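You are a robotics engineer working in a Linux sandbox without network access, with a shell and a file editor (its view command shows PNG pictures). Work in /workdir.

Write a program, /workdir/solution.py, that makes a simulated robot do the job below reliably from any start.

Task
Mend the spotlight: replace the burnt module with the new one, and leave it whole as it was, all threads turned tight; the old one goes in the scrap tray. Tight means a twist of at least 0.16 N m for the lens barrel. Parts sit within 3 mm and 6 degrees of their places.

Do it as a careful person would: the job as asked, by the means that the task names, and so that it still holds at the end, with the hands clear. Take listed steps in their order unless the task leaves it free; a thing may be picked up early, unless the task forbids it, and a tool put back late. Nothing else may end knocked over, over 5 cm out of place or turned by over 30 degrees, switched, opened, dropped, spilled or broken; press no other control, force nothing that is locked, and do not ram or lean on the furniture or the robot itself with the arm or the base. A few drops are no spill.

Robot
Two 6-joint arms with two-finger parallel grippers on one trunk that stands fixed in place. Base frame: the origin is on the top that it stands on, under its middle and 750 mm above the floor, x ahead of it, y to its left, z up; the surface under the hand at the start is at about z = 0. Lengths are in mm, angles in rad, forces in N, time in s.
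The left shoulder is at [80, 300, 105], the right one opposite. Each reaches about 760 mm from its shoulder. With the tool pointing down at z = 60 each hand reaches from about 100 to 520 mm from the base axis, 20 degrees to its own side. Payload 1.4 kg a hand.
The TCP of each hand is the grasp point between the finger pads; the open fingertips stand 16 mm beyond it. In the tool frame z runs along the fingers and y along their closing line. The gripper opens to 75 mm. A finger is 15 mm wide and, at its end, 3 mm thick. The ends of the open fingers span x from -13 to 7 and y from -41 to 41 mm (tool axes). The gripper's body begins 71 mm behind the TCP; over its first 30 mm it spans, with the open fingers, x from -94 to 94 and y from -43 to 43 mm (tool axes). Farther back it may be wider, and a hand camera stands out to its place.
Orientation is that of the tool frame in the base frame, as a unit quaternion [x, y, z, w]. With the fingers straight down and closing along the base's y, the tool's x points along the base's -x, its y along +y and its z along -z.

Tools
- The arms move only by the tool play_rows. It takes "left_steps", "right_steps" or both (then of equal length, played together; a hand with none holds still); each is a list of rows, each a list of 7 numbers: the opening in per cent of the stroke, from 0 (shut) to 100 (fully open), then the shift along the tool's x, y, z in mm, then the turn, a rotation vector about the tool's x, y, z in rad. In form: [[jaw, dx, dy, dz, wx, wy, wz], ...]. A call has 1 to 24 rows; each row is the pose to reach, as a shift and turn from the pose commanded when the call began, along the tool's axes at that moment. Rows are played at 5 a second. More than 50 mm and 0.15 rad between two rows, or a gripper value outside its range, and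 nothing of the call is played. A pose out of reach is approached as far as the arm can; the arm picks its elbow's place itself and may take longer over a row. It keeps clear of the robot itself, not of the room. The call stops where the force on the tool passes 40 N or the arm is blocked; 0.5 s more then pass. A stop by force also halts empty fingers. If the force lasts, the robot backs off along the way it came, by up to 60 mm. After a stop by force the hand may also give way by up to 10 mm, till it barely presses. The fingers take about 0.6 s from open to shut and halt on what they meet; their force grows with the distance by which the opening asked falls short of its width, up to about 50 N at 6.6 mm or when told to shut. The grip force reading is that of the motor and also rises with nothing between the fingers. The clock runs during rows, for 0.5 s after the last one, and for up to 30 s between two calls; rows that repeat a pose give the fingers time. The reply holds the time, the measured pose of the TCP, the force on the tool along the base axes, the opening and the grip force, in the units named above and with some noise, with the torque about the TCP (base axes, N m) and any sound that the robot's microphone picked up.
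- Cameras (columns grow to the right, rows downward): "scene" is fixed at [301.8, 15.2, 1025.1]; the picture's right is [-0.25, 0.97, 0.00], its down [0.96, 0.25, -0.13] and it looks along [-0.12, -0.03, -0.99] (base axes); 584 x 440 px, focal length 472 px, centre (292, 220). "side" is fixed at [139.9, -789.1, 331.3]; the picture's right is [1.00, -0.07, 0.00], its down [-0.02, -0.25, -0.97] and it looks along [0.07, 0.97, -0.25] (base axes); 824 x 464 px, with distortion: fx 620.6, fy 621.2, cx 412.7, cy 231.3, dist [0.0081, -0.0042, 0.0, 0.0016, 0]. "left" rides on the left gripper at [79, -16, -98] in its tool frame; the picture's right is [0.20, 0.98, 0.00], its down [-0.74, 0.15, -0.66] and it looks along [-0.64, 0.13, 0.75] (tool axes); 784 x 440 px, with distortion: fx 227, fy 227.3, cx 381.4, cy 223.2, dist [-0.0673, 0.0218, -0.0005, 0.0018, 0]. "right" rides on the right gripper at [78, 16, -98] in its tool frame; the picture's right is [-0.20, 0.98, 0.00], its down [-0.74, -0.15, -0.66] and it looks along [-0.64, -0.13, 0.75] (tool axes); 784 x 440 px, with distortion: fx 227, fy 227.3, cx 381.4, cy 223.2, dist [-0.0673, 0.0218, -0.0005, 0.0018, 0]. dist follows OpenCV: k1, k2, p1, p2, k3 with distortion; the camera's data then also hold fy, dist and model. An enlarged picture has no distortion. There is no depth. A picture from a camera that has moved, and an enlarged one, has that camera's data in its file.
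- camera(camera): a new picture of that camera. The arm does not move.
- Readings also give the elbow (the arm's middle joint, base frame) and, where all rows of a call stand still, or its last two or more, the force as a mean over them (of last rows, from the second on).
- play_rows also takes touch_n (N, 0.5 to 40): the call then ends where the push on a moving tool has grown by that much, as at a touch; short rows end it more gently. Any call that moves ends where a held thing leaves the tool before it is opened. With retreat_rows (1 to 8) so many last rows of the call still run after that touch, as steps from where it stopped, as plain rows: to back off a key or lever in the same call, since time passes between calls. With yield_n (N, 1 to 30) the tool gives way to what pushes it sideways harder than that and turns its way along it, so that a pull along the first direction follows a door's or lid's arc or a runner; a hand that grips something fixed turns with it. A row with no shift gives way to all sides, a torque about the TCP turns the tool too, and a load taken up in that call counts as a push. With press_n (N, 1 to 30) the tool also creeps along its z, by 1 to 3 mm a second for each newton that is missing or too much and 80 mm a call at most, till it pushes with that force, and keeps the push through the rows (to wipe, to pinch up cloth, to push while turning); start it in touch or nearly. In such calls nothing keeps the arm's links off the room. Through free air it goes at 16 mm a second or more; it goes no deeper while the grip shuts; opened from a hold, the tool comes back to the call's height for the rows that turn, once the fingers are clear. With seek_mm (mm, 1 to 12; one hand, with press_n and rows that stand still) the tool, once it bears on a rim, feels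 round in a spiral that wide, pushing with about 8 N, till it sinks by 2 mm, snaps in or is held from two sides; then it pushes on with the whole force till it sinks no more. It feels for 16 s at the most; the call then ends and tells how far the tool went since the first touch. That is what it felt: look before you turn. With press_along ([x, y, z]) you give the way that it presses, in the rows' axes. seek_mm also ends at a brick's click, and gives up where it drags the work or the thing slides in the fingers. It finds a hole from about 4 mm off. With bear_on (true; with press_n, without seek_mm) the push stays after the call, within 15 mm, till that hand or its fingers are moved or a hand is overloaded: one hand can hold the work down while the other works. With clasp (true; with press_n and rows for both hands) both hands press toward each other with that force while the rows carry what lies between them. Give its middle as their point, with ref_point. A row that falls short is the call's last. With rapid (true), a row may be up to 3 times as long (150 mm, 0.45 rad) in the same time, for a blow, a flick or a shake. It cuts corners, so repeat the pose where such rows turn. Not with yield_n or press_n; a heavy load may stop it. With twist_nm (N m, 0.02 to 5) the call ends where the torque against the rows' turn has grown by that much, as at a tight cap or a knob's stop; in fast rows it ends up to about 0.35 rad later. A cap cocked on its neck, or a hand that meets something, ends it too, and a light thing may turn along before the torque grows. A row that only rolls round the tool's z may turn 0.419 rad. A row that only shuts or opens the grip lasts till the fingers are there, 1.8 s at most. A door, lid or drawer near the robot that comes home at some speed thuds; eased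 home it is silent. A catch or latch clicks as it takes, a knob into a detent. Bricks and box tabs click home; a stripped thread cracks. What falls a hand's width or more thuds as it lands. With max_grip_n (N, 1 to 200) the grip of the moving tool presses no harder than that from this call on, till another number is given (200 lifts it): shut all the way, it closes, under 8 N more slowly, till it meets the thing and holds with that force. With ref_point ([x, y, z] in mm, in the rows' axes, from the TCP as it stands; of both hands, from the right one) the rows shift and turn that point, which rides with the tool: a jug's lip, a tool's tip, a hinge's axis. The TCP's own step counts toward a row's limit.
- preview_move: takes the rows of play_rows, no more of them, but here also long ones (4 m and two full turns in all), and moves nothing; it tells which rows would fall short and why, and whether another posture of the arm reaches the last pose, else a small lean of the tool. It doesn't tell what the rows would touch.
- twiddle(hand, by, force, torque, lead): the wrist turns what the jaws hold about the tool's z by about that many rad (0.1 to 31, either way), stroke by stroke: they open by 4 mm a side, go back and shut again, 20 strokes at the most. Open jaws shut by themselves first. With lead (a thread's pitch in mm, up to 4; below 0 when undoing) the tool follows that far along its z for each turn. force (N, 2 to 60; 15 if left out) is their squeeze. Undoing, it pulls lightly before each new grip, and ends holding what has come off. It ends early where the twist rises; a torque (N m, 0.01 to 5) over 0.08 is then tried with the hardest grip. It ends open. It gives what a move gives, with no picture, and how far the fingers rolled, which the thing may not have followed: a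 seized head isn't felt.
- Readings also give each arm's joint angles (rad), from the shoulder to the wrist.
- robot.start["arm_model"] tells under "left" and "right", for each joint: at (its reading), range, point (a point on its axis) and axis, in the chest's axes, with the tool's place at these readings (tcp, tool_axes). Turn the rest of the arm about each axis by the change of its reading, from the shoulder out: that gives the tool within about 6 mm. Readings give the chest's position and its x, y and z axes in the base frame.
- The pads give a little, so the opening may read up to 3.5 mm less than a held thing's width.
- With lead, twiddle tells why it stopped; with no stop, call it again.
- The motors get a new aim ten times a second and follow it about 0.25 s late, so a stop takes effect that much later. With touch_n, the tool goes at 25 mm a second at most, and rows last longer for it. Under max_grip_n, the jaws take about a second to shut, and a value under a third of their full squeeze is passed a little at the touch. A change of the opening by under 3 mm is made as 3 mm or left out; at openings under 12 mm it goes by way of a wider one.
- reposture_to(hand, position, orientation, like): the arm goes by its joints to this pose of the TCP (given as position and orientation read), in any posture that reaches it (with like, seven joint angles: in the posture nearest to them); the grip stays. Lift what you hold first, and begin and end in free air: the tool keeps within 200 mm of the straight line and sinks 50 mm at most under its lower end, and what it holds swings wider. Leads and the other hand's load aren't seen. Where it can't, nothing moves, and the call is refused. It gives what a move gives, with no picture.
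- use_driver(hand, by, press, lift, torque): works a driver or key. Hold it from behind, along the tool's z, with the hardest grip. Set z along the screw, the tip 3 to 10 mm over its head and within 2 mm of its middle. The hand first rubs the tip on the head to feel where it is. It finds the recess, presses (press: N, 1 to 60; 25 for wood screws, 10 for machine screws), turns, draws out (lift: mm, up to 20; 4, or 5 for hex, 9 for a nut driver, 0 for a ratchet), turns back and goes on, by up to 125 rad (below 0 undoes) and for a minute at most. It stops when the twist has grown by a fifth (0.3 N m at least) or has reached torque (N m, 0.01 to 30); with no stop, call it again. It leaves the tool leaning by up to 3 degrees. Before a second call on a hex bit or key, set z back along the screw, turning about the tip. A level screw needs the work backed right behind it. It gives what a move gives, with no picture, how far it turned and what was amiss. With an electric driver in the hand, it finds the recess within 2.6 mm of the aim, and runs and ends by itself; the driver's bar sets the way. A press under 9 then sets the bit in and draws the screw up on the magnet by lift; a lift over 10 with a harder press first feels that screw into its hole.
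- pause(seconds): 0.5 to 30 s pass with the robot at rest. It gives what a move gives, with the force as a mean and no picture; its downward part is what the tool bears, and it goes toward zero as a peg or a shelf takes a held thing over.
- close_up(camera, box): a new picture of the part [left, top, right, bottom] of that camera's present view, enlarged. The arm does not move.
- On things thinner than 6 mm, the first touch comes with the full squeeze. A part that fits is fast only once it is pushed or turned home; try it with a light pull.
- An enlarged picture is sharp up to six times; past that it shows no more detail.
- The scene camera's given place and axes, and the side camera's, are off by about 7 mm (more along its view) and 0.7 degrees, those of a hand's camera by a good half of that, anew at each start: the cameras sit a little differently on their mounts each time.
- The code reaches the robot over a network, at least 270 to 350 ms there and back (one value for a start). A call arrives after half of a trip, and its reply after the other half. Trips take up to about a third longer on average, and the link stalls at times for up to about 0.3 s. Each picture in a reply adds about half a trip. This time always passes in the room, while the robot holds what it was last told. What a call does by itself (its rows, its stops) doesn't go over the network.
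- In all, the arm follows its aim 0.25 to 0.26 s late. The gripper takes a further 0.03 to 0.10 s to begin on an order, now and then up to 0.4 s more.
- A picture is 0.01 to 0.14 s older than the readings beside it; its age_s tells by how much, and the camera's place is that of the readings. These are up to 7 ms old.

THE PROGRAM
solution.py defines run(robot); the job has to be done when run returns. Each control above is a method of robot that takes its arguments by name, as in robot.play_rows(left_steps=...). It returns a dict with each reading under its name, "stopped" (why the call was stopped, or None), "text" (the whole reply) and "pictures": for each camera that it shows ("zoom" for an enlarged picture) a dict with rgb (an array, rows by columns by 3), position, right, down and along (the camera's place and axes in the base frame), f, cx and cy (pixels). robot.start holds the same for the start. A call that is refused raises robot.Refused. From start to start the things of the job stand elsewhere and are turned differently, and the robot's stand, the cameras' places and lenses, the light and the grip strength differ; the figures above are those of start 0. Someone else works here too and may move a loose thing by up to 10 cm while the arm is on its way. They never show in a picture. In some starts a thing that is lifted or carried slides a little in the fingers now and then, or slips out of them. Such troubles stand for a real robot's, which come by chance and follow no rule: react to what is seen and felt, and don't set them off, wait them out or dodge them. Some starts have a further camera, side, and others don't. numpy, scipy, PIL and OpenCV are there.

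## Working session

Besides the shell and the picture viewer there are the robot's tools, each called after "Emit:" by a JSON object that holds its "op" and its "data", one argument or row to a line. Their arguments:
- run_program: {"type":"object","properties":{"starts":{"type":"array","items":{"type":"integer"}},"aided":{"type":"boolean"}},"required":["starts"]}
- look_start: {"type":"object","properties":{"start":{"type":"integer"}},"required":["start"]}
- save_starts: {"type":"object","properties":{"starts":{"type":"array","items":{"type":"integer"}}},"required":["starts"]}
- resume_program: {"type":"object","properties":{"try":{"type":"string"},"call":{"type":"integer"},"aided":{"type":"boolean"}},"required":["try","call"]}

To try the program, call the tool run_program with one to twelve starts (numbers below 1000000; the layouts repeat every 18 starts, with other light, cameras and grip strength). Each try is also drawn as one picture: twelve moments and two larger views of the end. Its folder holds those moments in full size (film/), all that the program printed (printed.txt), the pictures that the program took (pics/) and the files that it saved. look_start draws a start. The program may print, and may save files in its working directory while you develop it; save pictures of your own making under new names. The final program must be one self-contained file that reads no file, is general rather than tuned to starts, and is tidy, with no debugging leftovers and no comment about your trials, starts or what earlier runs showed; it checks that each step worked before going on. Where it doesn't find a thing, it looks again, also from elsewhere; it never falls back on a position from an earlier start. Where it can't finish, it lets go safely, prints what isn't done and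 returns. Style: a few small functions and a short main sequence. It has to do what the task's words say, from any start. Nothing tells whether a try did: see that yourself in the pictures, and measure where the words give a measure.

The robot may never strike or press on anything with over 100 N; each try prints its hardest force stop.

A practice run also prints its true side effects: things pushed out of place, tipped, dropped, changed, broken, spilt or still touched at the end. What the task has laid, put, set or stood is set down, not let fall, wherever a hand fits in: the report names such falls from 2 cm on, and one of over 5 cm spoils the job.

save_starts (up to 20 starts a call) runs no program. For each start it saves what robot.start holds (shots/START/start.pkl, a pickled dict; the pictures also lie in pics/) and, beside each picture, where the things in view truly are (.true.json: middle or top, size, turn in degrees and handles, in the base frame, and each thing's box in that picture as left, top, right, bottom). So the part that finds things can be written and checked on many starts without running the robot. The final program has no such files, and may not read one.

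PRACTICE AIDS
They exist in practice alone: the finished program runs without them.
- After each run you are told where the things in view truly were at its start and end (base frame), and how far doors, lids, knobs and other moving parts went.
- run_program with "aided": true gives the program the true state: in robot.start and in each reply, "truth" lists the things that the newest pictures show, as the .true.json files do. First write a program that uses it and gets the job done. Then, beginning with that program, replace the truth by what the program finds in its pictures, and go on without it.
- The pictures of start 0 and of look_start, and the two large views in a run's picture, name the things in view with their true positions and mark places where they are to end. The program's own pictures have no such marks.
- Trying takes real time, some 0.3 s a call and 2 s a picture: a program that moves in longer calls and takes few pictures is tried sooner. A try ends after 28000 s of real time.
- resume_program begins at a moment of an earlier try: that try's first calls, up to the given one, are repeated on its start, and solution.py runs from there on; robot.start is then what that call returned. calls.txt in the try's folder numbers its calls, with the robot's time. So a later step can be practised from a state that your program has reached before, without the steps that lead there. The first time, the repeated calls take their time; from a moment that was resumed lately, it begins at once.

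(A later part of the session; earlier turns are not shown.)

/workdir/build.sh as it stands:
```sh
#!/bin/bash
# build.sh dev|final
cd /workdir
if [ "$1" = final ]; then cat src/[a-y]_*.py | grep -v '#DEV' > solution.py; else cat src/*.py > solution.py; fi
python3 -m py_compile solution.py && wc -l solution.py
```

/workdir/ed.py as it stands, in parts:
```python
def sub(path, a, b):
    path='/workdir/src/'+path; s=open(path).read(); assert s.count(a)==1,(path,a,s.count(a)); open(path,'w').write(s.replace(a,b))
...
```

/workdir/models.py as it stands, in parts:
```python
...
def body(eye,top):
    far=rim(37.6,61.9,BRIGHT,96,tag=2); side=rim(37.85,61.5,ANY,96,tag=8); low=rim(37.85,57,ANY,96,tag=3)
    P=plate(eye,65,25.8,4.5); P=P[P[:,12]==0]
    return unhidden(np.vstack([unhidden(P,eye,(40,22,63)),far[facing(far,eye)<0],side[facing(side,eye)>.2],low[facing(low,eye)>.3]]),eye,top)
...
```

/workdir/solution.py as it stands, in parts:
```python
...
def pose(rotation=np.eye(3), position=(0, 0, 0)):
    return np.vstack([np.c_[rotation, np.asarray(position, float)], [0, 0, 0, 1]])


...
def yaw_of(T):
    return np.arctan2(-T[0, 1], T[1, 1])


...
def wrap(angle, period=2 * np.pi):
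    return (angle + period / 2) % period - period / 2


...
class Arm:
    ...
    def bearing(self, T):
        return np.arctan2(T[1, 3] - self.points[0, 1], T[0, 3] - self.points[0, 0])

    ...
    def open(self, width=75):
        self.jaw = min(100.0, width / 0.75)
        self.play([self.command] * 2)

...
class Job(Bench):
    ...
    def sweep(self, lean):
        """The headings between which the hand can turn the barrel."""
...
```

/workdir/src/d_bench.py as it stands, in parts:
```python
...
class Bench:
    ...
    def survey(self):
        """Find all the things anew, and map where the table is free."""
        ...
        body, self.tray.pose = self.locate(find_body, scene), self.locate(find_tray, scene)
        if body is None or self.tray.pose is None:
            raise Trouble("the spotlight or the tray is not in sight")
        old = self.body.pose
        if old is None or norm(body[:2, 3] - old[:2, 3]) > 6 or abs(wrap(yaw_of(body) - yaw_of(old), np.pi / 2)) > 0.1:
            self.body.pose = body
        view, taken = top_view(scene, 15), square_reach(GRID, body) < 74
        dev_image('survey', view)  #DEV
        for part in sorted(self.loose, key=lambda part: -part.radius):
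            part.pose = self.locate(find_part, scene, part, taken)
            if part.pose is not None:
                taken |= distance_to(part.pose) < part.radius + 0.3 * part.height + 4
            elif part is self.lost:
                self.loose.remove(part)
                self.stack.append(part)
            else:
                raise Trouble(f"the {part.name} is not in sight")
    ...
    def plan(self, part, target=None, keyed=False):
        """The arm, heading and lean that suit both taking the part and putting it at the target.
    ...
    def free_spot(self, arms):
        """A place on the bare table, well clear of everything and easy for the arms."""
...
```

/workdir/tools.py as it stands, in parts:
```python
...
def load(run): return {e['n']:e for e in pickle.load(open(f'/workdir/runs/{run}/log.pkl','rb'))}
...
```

```bash
cd /workdir && cat src/e_job.py src/z_dev.py
```

```text
# ---------------------------------------------------------------- the work

class Job(Bench):
    def use(self, arm):
        """Bring an arm into service, with the other one out of its way."""
        if self.arm not in (None, arm):
            self.rest(self.arm)
        self.arm = arm
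        for swing in (0.7, 0.3, 1.1, 0.0):
            if not arm.calibrated:
                self.rest(arm, swing)
                arm.open()
                arm.calibrate()
        if not arm.calibrated:
            raise Trouble(f"the {arm.side} camera does not show the fingers clearly")

    def place_of(self, part):
        return self.arm.where() @ self.grasp if part is self.held else part.pose

    def screens(self, but=None):
        """The fingers and what they hold, as cylinders in the camera's frame."""
        screens, part = self.arm.finger_screens(), self.held
        if part and part is not but:
            screens.append((inv(self.arm.mount) @ self.grasp, part.radius + 1.5, -1, part.height))
        return screens

    def spotlight_shape(self, eye):
        edges = body_shape(eye)
        for part in self.stack:
            edges = past(edges, eye, part.radius + 1.5, part.seat + 0.5, part.seat + part.height + 4)
        return edges

    def fix(self, shot=None, span=0.25):
        """Teach the arm where it is, from the spotlight's body."""
        arm, body = self.arm, self.body
        if shot is None:
            shot = arm.picture(apply(body.pose, np.vstack([body.hull, rim(85, 25)[:, :3]])), 38)
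        T, share = shot.find(inv(shot.pose) @ body.pose, self.spotlight_shape, span, self.screens())
        true_pose = body.pose @ inv(arm.mount @ T)
        surprise = gap(true_pose, arm.where())
        dev_draw(T)  #DEV
        dev('fix %.2f' % share, fmt(surprise))  #DEV
        if share < 0.55 or norm(surprise[:3]) > 45 or norm(surprise[3:]) > 0.2:
            raise Trouble("the spotlight is not where it was")
        arm.learn(true_pose)

    def observe(self, part, spans=(0.04, 0.2)):
        """Measure a part's pose; over the spotlight, measure the spotlight in the same picture."""
        arm, points = self.arm, apply(self.place_of(part), part.hull)
        on_body = norm(self.place_of(part)[:2, 3] - self.body.pose[:2, 3]) < 30
        if on_body:
            points = np.vstack([points, apply(self.body.pose, rim(39, 59)[:, :3])])
        for span in spans:
            shot = arm.picture(points, 200 * span)
            if on_body:
                self.fix(shot, span)
            camera, screens = arm.where() @ arm.mount, self.screens(but=part)
            T, share = shot.find(inv(camera) @ self.place_of(part), part.shape, span, screens)
            if part in (self.burnt, self.new):
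                T = shot.spin(T, holes_shape, np.radians(np.arange(-90, 90, 4)))
                T, share = shot.fit(T, part.shape, screens, widths=(8, 5, 3, 2, 2))
            dev_draw(T)  #DEV
            dev('see %s %.2f' % (part.name, share), fmt(gap(camera @ T, self.place_of(part))), 'at ' + fmt(gap(camera @ T, at_height(self.body.pose, 0))) if on_body else '', dev_truth(part.name))  #DEV
            if share > 0.58 and norm(gap(camera @ T, self.place_of(part))[:3]) < 40:
                part.pose = camera @ T
                if part is self.held:
                    self.grasp = arm.mount @ T
                return
        raise Trouble(f"the {part.name} is not where it should be")

    def hover(self, part, arm, heading, lean):
        """Bring the open hand over a part, above all loose things, and look at it."""
        self.use(arm)
        arm.open(2 * part.radius + 22)
        z = max(part.pose[2, 3] + part.height, self.barrel.height - 6) + FINGER_REACH + 18
        arm.travel(hand_pose(at_height(part.pose, z)[:3, 3], heading, lean), self.clear_height())
        if part in self.stack:
            self.fix()
        self.observe(part, (0.2,))

    def reach_for(self, part, arm, heading, lean):
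        """Bring the open fingers round a part, looking at it on the way."""
        self.hover(part, arm, heading, lean)
        goal = lambda z: hand_pose(part.pose[:3, 3] + z * UP, heading, lean)
        for z in (part.height + FINGER_REACH + 4, part.grip_z + 2):
            arm.shift(gap(goal(z), arm.where()))
            self.observe(part)
        arm.shift(gap(goal(part.grip_z), arm.where()))

    def grip(self, part):
        self.arm.shut(part.grip_n)
        if not self.arm.holds(part):
            raise Trouble(f"the fingers did not close on the {part.name}")

    def lift(self, part):
        """Raise the gripped part straight up and see that it came along."""
        arm = self.arm
        z = self.clear_height(part) if part in self.stack else part.grip_z + 25
        (self.stack if part in self.stack else self.loose).remove(part)
        self.held, self.grasp, self.lost = part, inv(arm.where()) @ part.pose, None
        arm.play(arm.line(arm.command, arm.aim(at_height(arm.where(), z)), 8))
        self.observe(part)

    def take(self, part, target=None, keyed=False):
        """Pick a part up, in a way that suits putting it at the target."""
        if keyed:
            self.hover(part, *self.plan(part, target))
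        self.reach_for(part, *self.plan(part, target, keyed))
        self.grip(part)
        self.observe(part)
        self.lift(part)

    def carry(self, place, z, keyed=False):
        """Carry the held part upright to a height over a place; give the pose that it is to have."""
        arm, part, hand = self.arm, self.held, inv(self.grasp)
        height, turned = self.clear_height(part), yaw_of(place) + yaw_of(hand)
        ease, heading = self.best_heading(arm, place[:3, 3] + part.grip_z * UP, np.arccos(-hand[2, 2]),
                                          height, (turned, turned + np.pi) if keyed else None)
        if ease <= 0:
            raise Trouble(f"the {arm.side} hand cannot bring the {part.name} to its place")
        goal = upright(place[:3, 3], heading - yaw_of(hand))
        arm.travel(at_height(goal, z) @ hand, height)
        return goal

    def steer(self, goal, tolerance):
        """Bring the held part to a pose in free air."""
        arm, part = self.arm, self.held
        for _ in range(6):
            self.observe(part)
            miss = gap(goal, part.pose)
            dev('   miss', fmt(miss))  #DEV
            if norm(miss[:2]) < tolerance and abs(miss[2]) < 2 + tolerance and norm(miss[3:]) < 0.025 + tolerance / 200:
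                return
            arm.settle(gap(goal @ inv(self.grasp), arm.where()))

    def lower(self, goal, above, tolerance):
        """Lower the held part from a height until it rests at the goal, and let go of it there."""
        arm, part = self.arm, self.held
        for _ in range(5):
            self.steer(at_height(goal, above), tolerance)
            touched = arm.shift((goal[2, 3] - part.pose[2, 3] - 10 - tolerance) * UP, 3, touch_n=5)
            self.observe(part)
            if touched and part.pose[2, 3] < goal[2, 3] + 1 + tolerance:
                break
            arm.shift((above - part.pose[2, 3]) * UP, 8)
        else:
            raise Trouble(f"the {part.name} does not come to rest at its place")
        self.held = None
        (self.stack if goal[2, 3] > 50 else self.loose).append(part)
        arm.open(2 * part.radius + 16)
        arm.shift((part.height - part.grip_z + FINGER_REACH + 12) * UP)
        self.observe(part)

    def set_down(self, place):
        self.lower(self.carry(place, 45), 45, 7)

    def sweep(self, lean):
        """The headings between which the hand can turn the barrel."""
        arm, point = self.arm, self.barrel.pose[:3, 3] + self.barrel.grip_z * UP
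        middle, ends = self.best_heading(arm, point, lean, point[2] + 50)[1], []
        for side in (-1, 1):
            end = middle
            while abs(end - middle) < 0.9 and self.ease(arm, point, end + 0.16 * side, lean, point[2] + 45) > 0.3:
                end += 0.16 * side
            ends.append(end)
        return ends

    def stroke(self, start, end, lean, rise, turn=0.12, **options):
        """Turn the hand about the spotlight's axis, at the height of the barrel's grip."""
        arm, barrel = self.arm, self.barrel
        point = self.body.pose[:3, 3] + (barrel.pose[2, 3] + barrel.grip_z) * UP
        commands = [arm.aim(hand_pose(point + rise * t * UP, start + (end - start) * t, lean))
                    for t in np.linspace(0, 1, int(abs(end - start) / turn) + 2)[1:]]
        return arm.play(commands + commands[-1:], **options)

    def strokes(self, way):
        """Undo (1) or do up (-1) the barrel. After each stroke, tell whether it ran up tight."""
        barrel = self.barrel
        arm, _, lean = self.plan(barrel)
        self.use(arm)
        start, end = self.sweep(lean)[::way]
        dev('sweep', np.degrees([start, end]))  #DEV
        for heading in ((start + end) / 2, end):
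            arm.travel(hand_pose(self.body.pose[:3, 3] + 155 * UP, heading, lean), 155)
            self.fix()
        self.reach_for(barrel, arm, start, lean)
        rise = PITCH * (end - start) / (2 * np.pi)
        for _ in range(int(5 * PITCH / max(abs(rise), 0.1))):
            self.grip(barrel)
            if way > 0:
                stopped = self.stroke(start, end, lean, rise)
            else:
                turn = 0.12 if barrel.pose[2, 3] > barrel.seat + 1.5 else 0.03
                stopped = self.stroke(start, end, lean, rise - 2, turn, twist_nm=TIGHT - 0.05)
            self.observe(barrel)
            yield stopped
            arm.open()
            self.stroke(yaw_of(arm.where()), start, lean, 0)
        raise Trouble("the lens barrel's thread does not come to its end")

    def unscrew(self):
        """Undo the barrel until it follows a light pull, and lift it off."""
        barrel = self.barrel
        for _ in self.strokes(1):
            before = barrel.pose[2, 3]
            if before > THREAD_TOP - 1:
                self.arm.shift(7 * UP)
                self.observe(barrel)
                if barrel.pose[2, 3] > before + 2.5:
                    return self.lift(barrel)
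                self.arm.shift(-7 * UP)

    def resists(self):
        """Twist the gripped barrel on in small steps: does it stand the twist that counts as tight?"""
        for _ in range(12):
            self.arm.shift(np.r_[0, 0, 0, -0.02 * UP])
            if self.arm.twist > TIGHT:
                return True
        return False

    def find_pins(self):
        """Turn the frame of the square body so that its x axis runs through the pins."""
        body, point = self.body, self.body.pose[:3, 3] + 115 * UP
        ways = {arm: self.best_heading(arm, point, LEANS[0], 130) for arm in self.arms}
        arm = max(ways, key=lambda arm: ways[arm][0] + 0.3 * (arm is self.arm))
        self.use(arm)
        arm.travel(hand_pose(point, ways[arm][1], LEANS[0]), self.clear_height())
        self.fix()
        shot = arm.picture(apply(body.pose, rim(24, 77)[:, :3]))
        body.pose = shot.pose @ shot.spin(inv(shot.pose) @ body.pose, pins_shape, (0, np.pi / 2))

    # The steps. Each may be begun again from whatever state a setback has left.

    def take_off(self, part):
        if part in self.stack:
            self.unscrew() if part is self.barrel else self.take(part)
            self.set_down(self.free_spot([self.arm]))

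    def scrap(self, part):
        if part in self.stack or not self.in_tray[cell_of(part.pose)]:
            self.take(part, self.tray.pose)
            self.carry(self.tray.pose, 95)
            floor = find_tray(self.arm.picture(apply(self.tray.pose, rim(140, 20)[:, :3])))
            if floor is None:
                raise Trouble("the scrap tray is not where it was")
            self.set_down(floor)

    def put_on(self, part):
        self.take_off(part)
        keyed, rest_z = part is self.new, THREAD_TOP if part is self.barrel else part.seat
        if keyed:
            self.find_pins()
        seat = at_height(self.body.pose, rest_z)
        self.take(part, seat, keyed)
        goal = self.carry(seat, self.top() + 12, keyed)
        self.fix()
        self.lower(goal, self.top() + 6, 0.6)
        if norm(gap(part.pose, goal)[:3]) > 2.5:
            raise Trouble(f"the {part.name} does not sit right")

    def screw_on(self, barrel):
        self.put_on(barrel)
        for stopped in self.strokes(-1):
            if stopped and barrel.pose[2, 3] < barrel.seat + 1 and self.resists():
                return self.arm.open()

    def recover(self):
        """After a setback: see whether the hand still holds its part, and take the arm away."""
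        arm, part = self.arm, self.held
        if self.lost in self.stack:
            self.stack.remove(self.lost)
            self.loose.append(self.lost)
        if arm:
            arm.note(self.robot.pause(seconds=1))
            if part and not arm.holds(part):
                self.held, self.lost = None, part
                self.loose.append(part)
            if not self.held:
                arm.open(arm.opening + 16)
            self.rest(arm)
            arm.forget()

    def attempt(self, step, part):
        """Do a step, beginning with a fresh look and an empty hand; tell whether it worked."""
        dev('STEP', step.__name__, part.name)  #DEV
        for self.setbacks in range(6):
            try:
                if self.setbacks:
                    self.recover()
                self.survey()
                if self.held:
                    self.set_down(self.free_spot(self.arms))
                    self.survey()
                step(part)
                return True
            except (Trouble, self.robot.Refused) as trouble:
                dev('TROUBLE', trouble)  #DEV
                print(f"Setback: {trouble}")
        return False

    def give_up(self):
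        """Take the arm aside, and there put down what it may still hold."""
        with suppress(Trouble, self.robot.Refused):
            self.recover()
            if self.held and self.arm.shift(-180 * UP, 4, touch_n=5):
                self.arm.open()
                self.arm.shift(80 * UP)


def run(robot):
    job = Job(robot)
    steps = [(job.take_off, job.barrel), (job.take_off, job.cup), (job.scrap, job.burnt),
             (job.put_on, job.new), (job.put_on, job.cup), (job.screw_on, job.barrel),
             (job.scrap, job.burnt)]    # the last step only makes sure of it
    while steps and job.attempt(*steps[0]):
        steps.pop(0)
    if steps:
        job.give_up()
        print("Not done:", ", ".join(f"{step.__name__} {part.name}" for step, part in steps))


# ================================================================ development only
import re, pickle, traceback, time
np.set_printoptions(suppress=True, linewidth=220, precision=2, legacy='1.25')
D = dict(n=0, log=[], truth={}, last=None, clock=0, calls=0)
def fmt(e): return '%s %s' % (e[:3].round(1), np.degrees(e[3:]).round(1))
def dev(*a): print('[%d %.0fs]' % (D['n'], D['clock']), *a)
def dev_truth(name):
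    t = D['truth'].get(name)
    return '' if t is None else 'TRUE %s yaw %s tilt %s z %s' % (t['centre'][:2], t['yaw'], t['tilt'], t['foot_top_z'][0])
def dev_flush():
    if D['last'] is not None:
        shot, im = D['last']; cv2.imwrite('p%03d.jpg' % D['n'], im, [cv2.IMWRITE_JPEG_QUALITY, 85]); D['last'] = None
def dev_shot(arm, shot, reply):
    dev_flush(); D['n'] += 1; D['last'] = (shot, shot.rgb[:, :, ::-1].copy())
    D['truth'] = {t['name']: t for t in reply.get('truth') or []}
    if KEEP: D['log'].append(dict(n=D['n'], pic=reply['pictures']['zoom'], truth=D['truth'], where=arm.where(), mount=arm.mount, opening=arm.opening, side=arm.side))
FITS = {}
def dev_fit(shot, T, u, good): FITS[T.tobytes()] = u, good
def dev_draw(T, im=None):
    if im is None: im = D['last'][1]
    for p, g in zip(*FITS.get(T.tobytes(), ((), ()))): cv2.circle(im, tuple(int(v) for v in np.clip(p, -9, 2000) * 16), 20, (0, 255, 0) if g else (0, 0, 255), -1, cv2.LINE_AA, 4)
    FITS.clear()
def dev_image(name, view): cv2.imwrite('%s%03d.jpg' % (name, D['n']), np.clip(view[:, :, ::-1], 0, 255).astype(np.uint8))
def dev_play(arm, batch, options):
    r = arm.reply; D['clock'] = r['clock']
    extra = [l for l in r['text'].split('\n') if l and not re.match(r'(left|right)_(pos|ori|for|mom|open|fin|joi|elb|mean)|(left|right) joints allow|chest|clock', l)]
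    dev('   play', arm.side[0], len(batch), options or '', 'p', arm.where()[:3, 3].round(1), 'lag', fmt(gap(batch[-1], arm.reading)), 'F', arm.force, 'Mz', arm.twist, 'open', arm.opening, *extra)
KEEP = True
_run = run
def run(robot):
    t = time.time()
    try: _run(robot)
    except Exception: print(traceback.format_exc()[-900:])
    finally:
        dev_flush(); print('real', time.time() - t)
        if KEEP: pickle.dump(D['log'], open('log.pkl', 'wb'))
```

```bash
cd /workdir && cat ed.py && cat s8.py && cat s2.py && cat tools.py && nproc && free -g
```

```text
def sub(path, a, b):
    path='/workdir/src/'+path; s=open(path).read(); assert s.count(a)==1,(path,a,s.count(a)); open(path,'w').write(s.replace(a,b))
def cut(path, a, b, new):
    path='/workdir/src/'+path; s=open(path).read(); i=s.index(a); j=s.index(b,i) if b else len(s); open(path,'w').write(s[:i]+new+s[j:])
exec(open('solution.py').read()); import json, glob
from PIL import Image
def pic(path):
    j=json.load(open(path+'.json')); j['rgb']=np.array(Image.open(path+'.png').convert('RGB')); return j
dev_image=lambda *a:None
for s,loose in ((0,'barrel cup burnt new'),(1,'barrel cup burnt'),(4,'barrel cup burnt'),(5,'barrel cup new'),(2,'new')):
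    sc=json.load(open(f'runs/015_start{s}/pics/000_scene.json'))
    fs=[f[:-5] for f in sorted(glob.glob(f'runs/015_start{s}/pics/*_zoom.json')) if norm(np.subtract(json.load(open(f)).get('position',0),sc['position']))<1]
    p=pic(fs[-1])
    class R:
        start=pickle.load(open(f'shots/{s}/start.pkl','rb'))
        def close_up(self,camera,box): return {'pictures':{'zoom':p}}
    j=Job(R()); j.rest=lambda a:None; j.loose=[getattr(j,n) for n in loose.split()]; j.stack=[]; t=time.time(); print('==',s)
    j.survey(); print(time.time()-t, j.burnt.pose is not None and j.in_tray[cell_of(j.burnt.pose)], j.free_spot(j.arms)[:2,3])
exec(open('solution.py').read()); import json
for i in range(18):
    s=pickle.load(open(f'shots/{i}/start.pkl','rb'))
    class R:
        start=s
        def close_up(self,camera,box): return {'pictures':{'zoom':s['pictures'][camera]}}
    t={x['name']:x for x in json.load(open(f'shots/{i}/pics/000_scene.true.json'))['things']}
    j=Job(R()); j.rest=lambda a:None; dev_image=lambda *a:None; t0=time.time()
    try: j.survey()
    except Trouble as e: print(i,e); continue
    print(i,*[(th.pose[:2,3]-t[n]['centre'][:2]).round() for th,n in((j.body,'spotlight body'),(j.new,'new module'),(j.tray,'scrap tray'))],np.degrees(wrap(yaw_of(j.body.pose)-np.radians(t['spotlight body']['yaw']),np.pi/2)).round(),time.time()-t0)
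    try:
        a,l,h=j.plan(j.barrel); j.arm=a; print('   sweep',np.degrees(np.array(j.sweep(l))-a.bearing(j.body.pose)),j.free_spot(a)[:2,3]); j.stack=[j.burnt]; j.plan(j.burnt,j.tray.pose); j.stack=[]
        for y in (0,.8,1.6,2.4): j.plan(j.new,upright(j.body.pose[:3,3]+74*UP,y),True)
    except Trouble as e: print(i,e)
    print(time.time()-t0)
exec(open('/workdir/solution.py').read()); import glob,sys
def refine(views,model,G,free,widths=(8,6,5,4,3,3,2,2,2)):
    for w in widths:
        A=np.eye(len(free))*5.0; b=np.zeros(len(free))
        for v in views:
            s,T,scr=v[:3]; T,sh=s.fit(T,lambda e:model(e,G),scr,widths=(w,)); v[1]=T; v[3:]=[sh]
            eye=inv(T)[:3,3]; E0=model(eye,G); E,u,n=s.outline(T,lambda e:E0,scr)
            ok=np.array([(E0==r).all(1).argmax() for r in E]); d,q=s.steps(E,u,n,w); X=apply(T,E[:,:3])
            g=np.c_[n,-(n*X[:,:2]).sum(1)/X[:,2]]*s.f/X[:,2:]@T[:3,:3]; J=np.c_[g,np.cross(E[:,:3],g)]
            K=np.array([((model(eye,{**G,k:G[k]+1e-6})[ok,:3]-E[:,:3])/1e-6*g).sum(1) for k in free]).T
            sg=max(.7,w/2); k=q/(1+(d/sg)**2)**2
            P=np.linalg.inv(J.T@(J*k[:,None])+np.eye(6)*1e-6); B=K.T@(J*k[:,None])
            A+=K.T@(K*k[:,None])-B@P@B.T; b+=K.T@(k*d)-B@P@(J.T@(k*d))
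        x=np.linalg.solve(A,b); x*=min(1,1.0/abs(x).max())
        for k,dx in zip(free,x): G[k]+=float(dx)
    print({k:round(G[k],2) for k in G}); print('sd',dict(zip(free,(np.sqrt(np.diag(np.linalg.inv(A)))*.5).round(2).tolist())))
def load(run): return {e['n']:e for e in pickle.load(open(f'/workdir/runs/{run}/log.pkl','rb'))}
def fscreens(e):
    a=Arm.__new__(Arm); a.mount=e['mount']; a.opening=e['opening']; return a.finger_screens()
def draw(s,T,shape,scr=()):
    T,sh=s.fit(T,shape,scr,widths=(2,)); im=s.rgb[:,:,::-1].copy(); dev_draw(T,im); cv2.putText(im,'%.2f'%sh,(5,430),0,.7,(0,255,255),2); return im
def sheet(ims,cols=3,k=.8,name='v/a.png'):
    ims=[cv2.resize(i,None,fx=k,fy=k,interpolation=cv2.INTER_AREA) for i in ims]; ims+=[0*ims[0]]*(-len(ims)%cols)
    cv2.imwrite('/workdir/'+name,np.vstack([np.hstack(ims[i:i+cols]) for i in range(0,len(ims),cols)]))
2
               total        used        free      shared  buff/cache   available
Mem:               3           0           3           0           0           3
Swap:              0           0           0
```

```bash
cd /workdir && python3 - <<'E'
from ed import *
sub('d_bench.py',"for part in sorted(self.loose, key=lambda part: -part.radius):","for part in [part for part in (self.barrel, self.new, self.burnt, self.cup) if part in self.loose]:")
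E
./build.sh dev && python3 s8.py
cat > s2.py <<'E'
exec(open('solution.py').read()); import json,sys
dev=lambda *a:None
for i in range(int(sys.argv[1]),int(sys.argv[2])):
    s=pickle.load(open(f'shots/{i}/start.pkl','rb'))
    class R:
        start=s
        def close_up(self,camera,box): return {'pictures':{'zoom':s['pictures'][camera]}}
    t={x['name']:x for x in json.load(open(f'shots/{i}/pics/000_scene.true.json'))['things']}
    j=Job(R()); j.rest=lambda a:None; dev_image=lambda *a:None; t0=time.time()
    j.locate=lambda f,sc,*a:f(sc,*a)
    try: j.survey()
    except Trouble as e: print(i,e); continue
    print(i,*[(th.pose[:2,3]-t[n]['centre'][:2]).round() if n in t else None for th,n in((j.body,'spotlight body'),(j.new,'new module'),(j.tray,'scrap tray'))],np.degrees(wrap(yaw_of(j.body.pose)-np.radians(t['spotlight body']['yaw']),np.pi/2)).round(),round(time.time()-t0,1),end=' ')
    try:
        a,h,l=j.plan(j.barrel); j.arm=a; print('   sweep',a.side,np.degrees(l).round(),np.degrees(np.array(j.sweep(l))-a.bearing(j.body.pose)).round(),j.free_spot([a])[:2,3],end=' '); j.stack=[j.burnt]; j.plan(j.burnt,j.tray.pose); j.stack=[]
    except Trouble as e: print(i,e)
    print(round(time.time()-t0,1))
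E
python3 s2.py 18 58
```

```text
1108 solution.py
== 0
[0 0s] find body 0.89200693 [226.  16.]
[0 0s] find tray 58.0 [247.53 289.79   0.  ]
[0 0s] find lens barrel 0.9958775 [366.  64.   0.] [52.29 55.71 54.23] next 0.4598971
[0 0s] find new module 0.9808262 [ 182. -182.    0.] [206.87 197.4  165.34] next 0.3451698
[0 0s] find burnt module 0.95351976 [250. 288.   0.] [75.25 54.42 37.18] next 0.79897344
[0 0s] find reflector cup 0.9017751 [370. 174.   0.] [49.76 59.91 54.58] next 0.22941914
0.7188582420349121 True [170. 146.]
== 1
[0 0s] find body 0.8844769 [154. -78.]
[0 0s] find tray 57.575195 [206.95 125.1    0.  ]
[0 0s] find lens barrel 0.8939462 [ 308. -338.    0.] [46.84 50.29 48.64] next 0.37411672
[0 0s] find burnt module 0.95157146 [210. 124.   0.] [82.96 60.21 41.01] next 0.7306501
[0 0s] find reflector cup 0.8152646 [ 242. -180.    0.] [48.27 60.2  53.72] next 0.19427031
0.641998291015625 True [254.  -6.]
== 4
[0 0s] find body 0.8598633 [ 276. -226.]
[0 0s] find tray 56.787598 [252.71 167.52   0.  ]
[0 0s] find lens barrel 0.75643885 [ 420. -256.    0.] [82.11 87.41 87.15] next 0.55529326
[0 0s] find burnt module 0.935241 [250. 164.   0.] [78.52 56.88 39.48] next 0.80602986
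[0 0s] find reflector cup 0.90822077 [ 306. -380.    0.] [50.7  60.79 56.05] next 0.192268
0.6659770011901855 True [210. -60.]
== 5
[0 0s] find body 0.88673234 [168.  -4.]
[0 0s] find tray 58.0 [263.71 233.     0.  ]
[0 0s] find lens barrel 0.7700911 [300. -80.   0.] [49.62 53.69 52.59] next 0.6076273
[0 0s] find new module 0.97532797 [ 294. -198.    0.] [191.16 186.79 150.42] next 0.46922705
[0 0s] find reflector cup 0.9823755 [ 402. -150.    0.] [59.28 69.2  65.06] next 0.38340002
0.6696722507476807 False [326.  44.]
== 2
[0 0s] find body 0.8722387 [358. -56.]
[0 0s] find tray 58.0 [301.5  135.36   0.  ]
[0 0s] find new module 0.94896156 [ 352. -262.    0.] [178.64 174.95 147.52] next -0.084905185
0.4743196964263916 False [184. -64.]
18 [1. 7.] [0. 9.] [ 0. -4.] 1.0 0.5    sweep left 20.0 [-55.  55.] [360. 128.] 1.5
19 [-1. 10.] [ 0. 13.] [-4.  7.] 2.0 0.5    sweep right 20.0 [-55.  55.] [ 272. -120.] 1.5
20 [ 7. -6.] [ 9. -5.] [ 7. -7.] 0.0 0.5    sweep right 20.0 [-55.  55.] [200. -90.] 1.5
21 [-11.  -4.] [-13. -12.] [-13. -14.] 0.0 0.5    sweep right 20.0 [-70.  22.] [266. -18.] 1.7
22 [  6. -13.] [ 10. -12.] [  8. -13.] 2.0 0.5    sweep right 20.0 [-55.  55.] [222. -54.] 1.7
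23 [ 13. -10.] [18. -9.] [ 8. -8.] -1.0 0.5    sweep right 20.0 [-37.  55.] [308. -90.] 1.5
24 [ 4. -5.] [ 4. -3.] [ 0. -8.] -3.0 0.5    sweep right 20.0 [-55.  55.] [ 362. -284.] 1.5
25 [-6.  3.] [-9.  5.] [-5.  4.] 0.0 0.5    sweep right 20.0 [-55.  55.] [210. -14.] 1.6
26 [-1. 18.] [-1. 16.] [-2. 20.] 0.0 0.5    sweep right 20.0 [-55.  55.] [170.  90.] 1.6
27 [  7. -26.] [  7. -27.] [  4. -25.] 1.0 0.5    sweep right 20.0 [-55.  55.] [312. -12.] 1.5
28 [-9. -1.] [-13.   1.] [-4. -1.] -1.0 0.5    sweep right 20.0 [-55.  55.] [224.  36.] 1.6
29 [  2. -11.] [  5. -13.] [  4. -11.] 0.0 0.5    sweep right 20.0 [-55.  55.] [ 270. -164.] 1.5
30 [-4. -6.] [-4. -3.] [ -8. -10.] -1.0 0.5    sweep left 20.0 [-55.  55.] [388. 188.] 1.5
31 [ 3. -4.] [ 7. -4.] [ 3. -1.] 2.0 0.4    sweep right 20.0 [-55.  55.] [ 342. -260.] 1.4
32 [-3. 15.] [-6. 17.] [0. 4.] -5.0 0.5    sweep left 20.0 [-55.  55.] [358.  80.] 1.5
33 [2. 2.] [1. 2.] [3. 2.] 2.0 0.5    sweep right 20.0 [-55.  55.] [262. -24.] 1.5
34 [9. 0.] [4. 1.] [12. -3.] 1.0 0.4    sweep left 20.0 [-55.  55.] [224. -52.] 1.4
35 [10. -3.] [9. 1.] [ 8. -9.] 1.0 0.5    sweep left 20.0 [-55.  55.] [182. -36.] 1.5
36 [-3. -5.] [-4. -3.] [ -3. -23.] 1.0 0.5    sweep left 20.0 [-55.  55.] [352. 124.] 1.5
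37 [-15. -20.] [-18. -21.] [-17. -23.] 2.0 0.4    sweep right 20.0 [-55.  55.] [ 260. -152.] 1.4
38 [ 3. 10.] [ 5. 13.] [4. 8.] 0.0 0.4    sweep right 20.0 [-55.  55.] [204. -94.] 1.4
39 [-3. -2.] [-3. -4.] [-1. -5.] 0.0 0.5    sweep right 20.0 [-70.  40.] [250.  -4.] 1.7
40 [ -2. -17.] [  0. -18.] [ -2. -16.] -1.0 0.5    sweep right 20.0 [-55.  55.] [ 436. -218.] 1.6
41 [ 7. 10.] [10.  9.] [ 6. 11.] -1.0 0.5    sweep left 20.0 [-37.  37.] [306.  82.] 1.5
42 [-10.  25.] [-10.  27.] [-11.  28.] -3.0 0.5    sweep right 20.0 [-55.  55.] [ 316. -278.] 1.4
43 [ 2. -9.] [ 3. -7.] [ 1. -7.] 0.0 0.5    sweep right 20.0 [-55.  55.] [ 352. -292.] 1.5
44 [5. 6.] [5. 8.] [ 3. 10.] 0.0 0.5    sweep right 20.0 [-55.  55.] [170.  76.] 1.5
45 [ 3. -2.] [ 3. -1.] [ 2. -3.] 1.0 0.5    sweep right 20.0 [-55.  55.] [ 294. -210.] 1.5
46 [ -1. -13.] [  1. -11.] [  0. -15.] -1.0 0.4    sweep right 20.0 [-55.  55.] [226.  14.] 1.5
47 [-2. -5.] [ 1. -3.] [-4. -7.] 0.0 0.5    sweep left 20.0 [-46.  55.] [376.  30.] 1.5
48 [ 0. -4.] [0. 1.] [-3. -8.] -1.0 0.5    sweep left 20.0 [-55.  55.] [394. 188.] 1.4
49 [ -7. -10.] [-5. -8.] [-5. -9.] -1.0 0.5    sweep right 20.0 [-55.  55.] [ 332. -266.] 1.5
50 [9. 3.] [10.  3.] [8. 2.] 1.0 0.4    sweep left 20.0 [-55.  55.] [370.  64.] 1.4
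51 [4. 4.] [5. 2.] [3. 2.] -1.0 0.4    sweep right 20.0 [-55.  55.] [258. -22.] 1.5
52 [15. -4.] [ 12. -11.] [12. -3.] 1.0 0.4    sweep left 20.0 [-55.  55.] [218. 106.] 1.4
53 [20.  3.] [21. -3.] [22. -0.] -2.0 0.4    sweep left 20.0 [-55.  55.] [170.  -8.] 1.5
54 [3. 7.] [6. 5.] [3. 3.] 1.0 0.4    sweep left 20.0 [-55.  55.] [362. 130.] 1.5
55 [-17.   2.] [-20.   3.] [-19.   3.] 2.0 0.4    sweep right 20.0 [-55.  55.] [ 260. -134.] 1.5
56 [5. 2.] [ 3. -1.] [5. 0.] 0.0 0.5    sweep right 20.0 [-55.  55.] [192. -82.] 1.4
57 [ 3. -4.] [ 3. -4.] [ 6. -4.] 0.0 0.5    sweep right 20.0 [-70.  40.] [278. -18.] 1.7
```

```bash
cd /workdir && python3 - <<'E'
from ed import *
sub('e_job.py',"norm(surprise[:3]) > 45 or","norm(surprise[:3]) > 60 or")
E
./build.sh dev
```

```text
1108 solution.py
```

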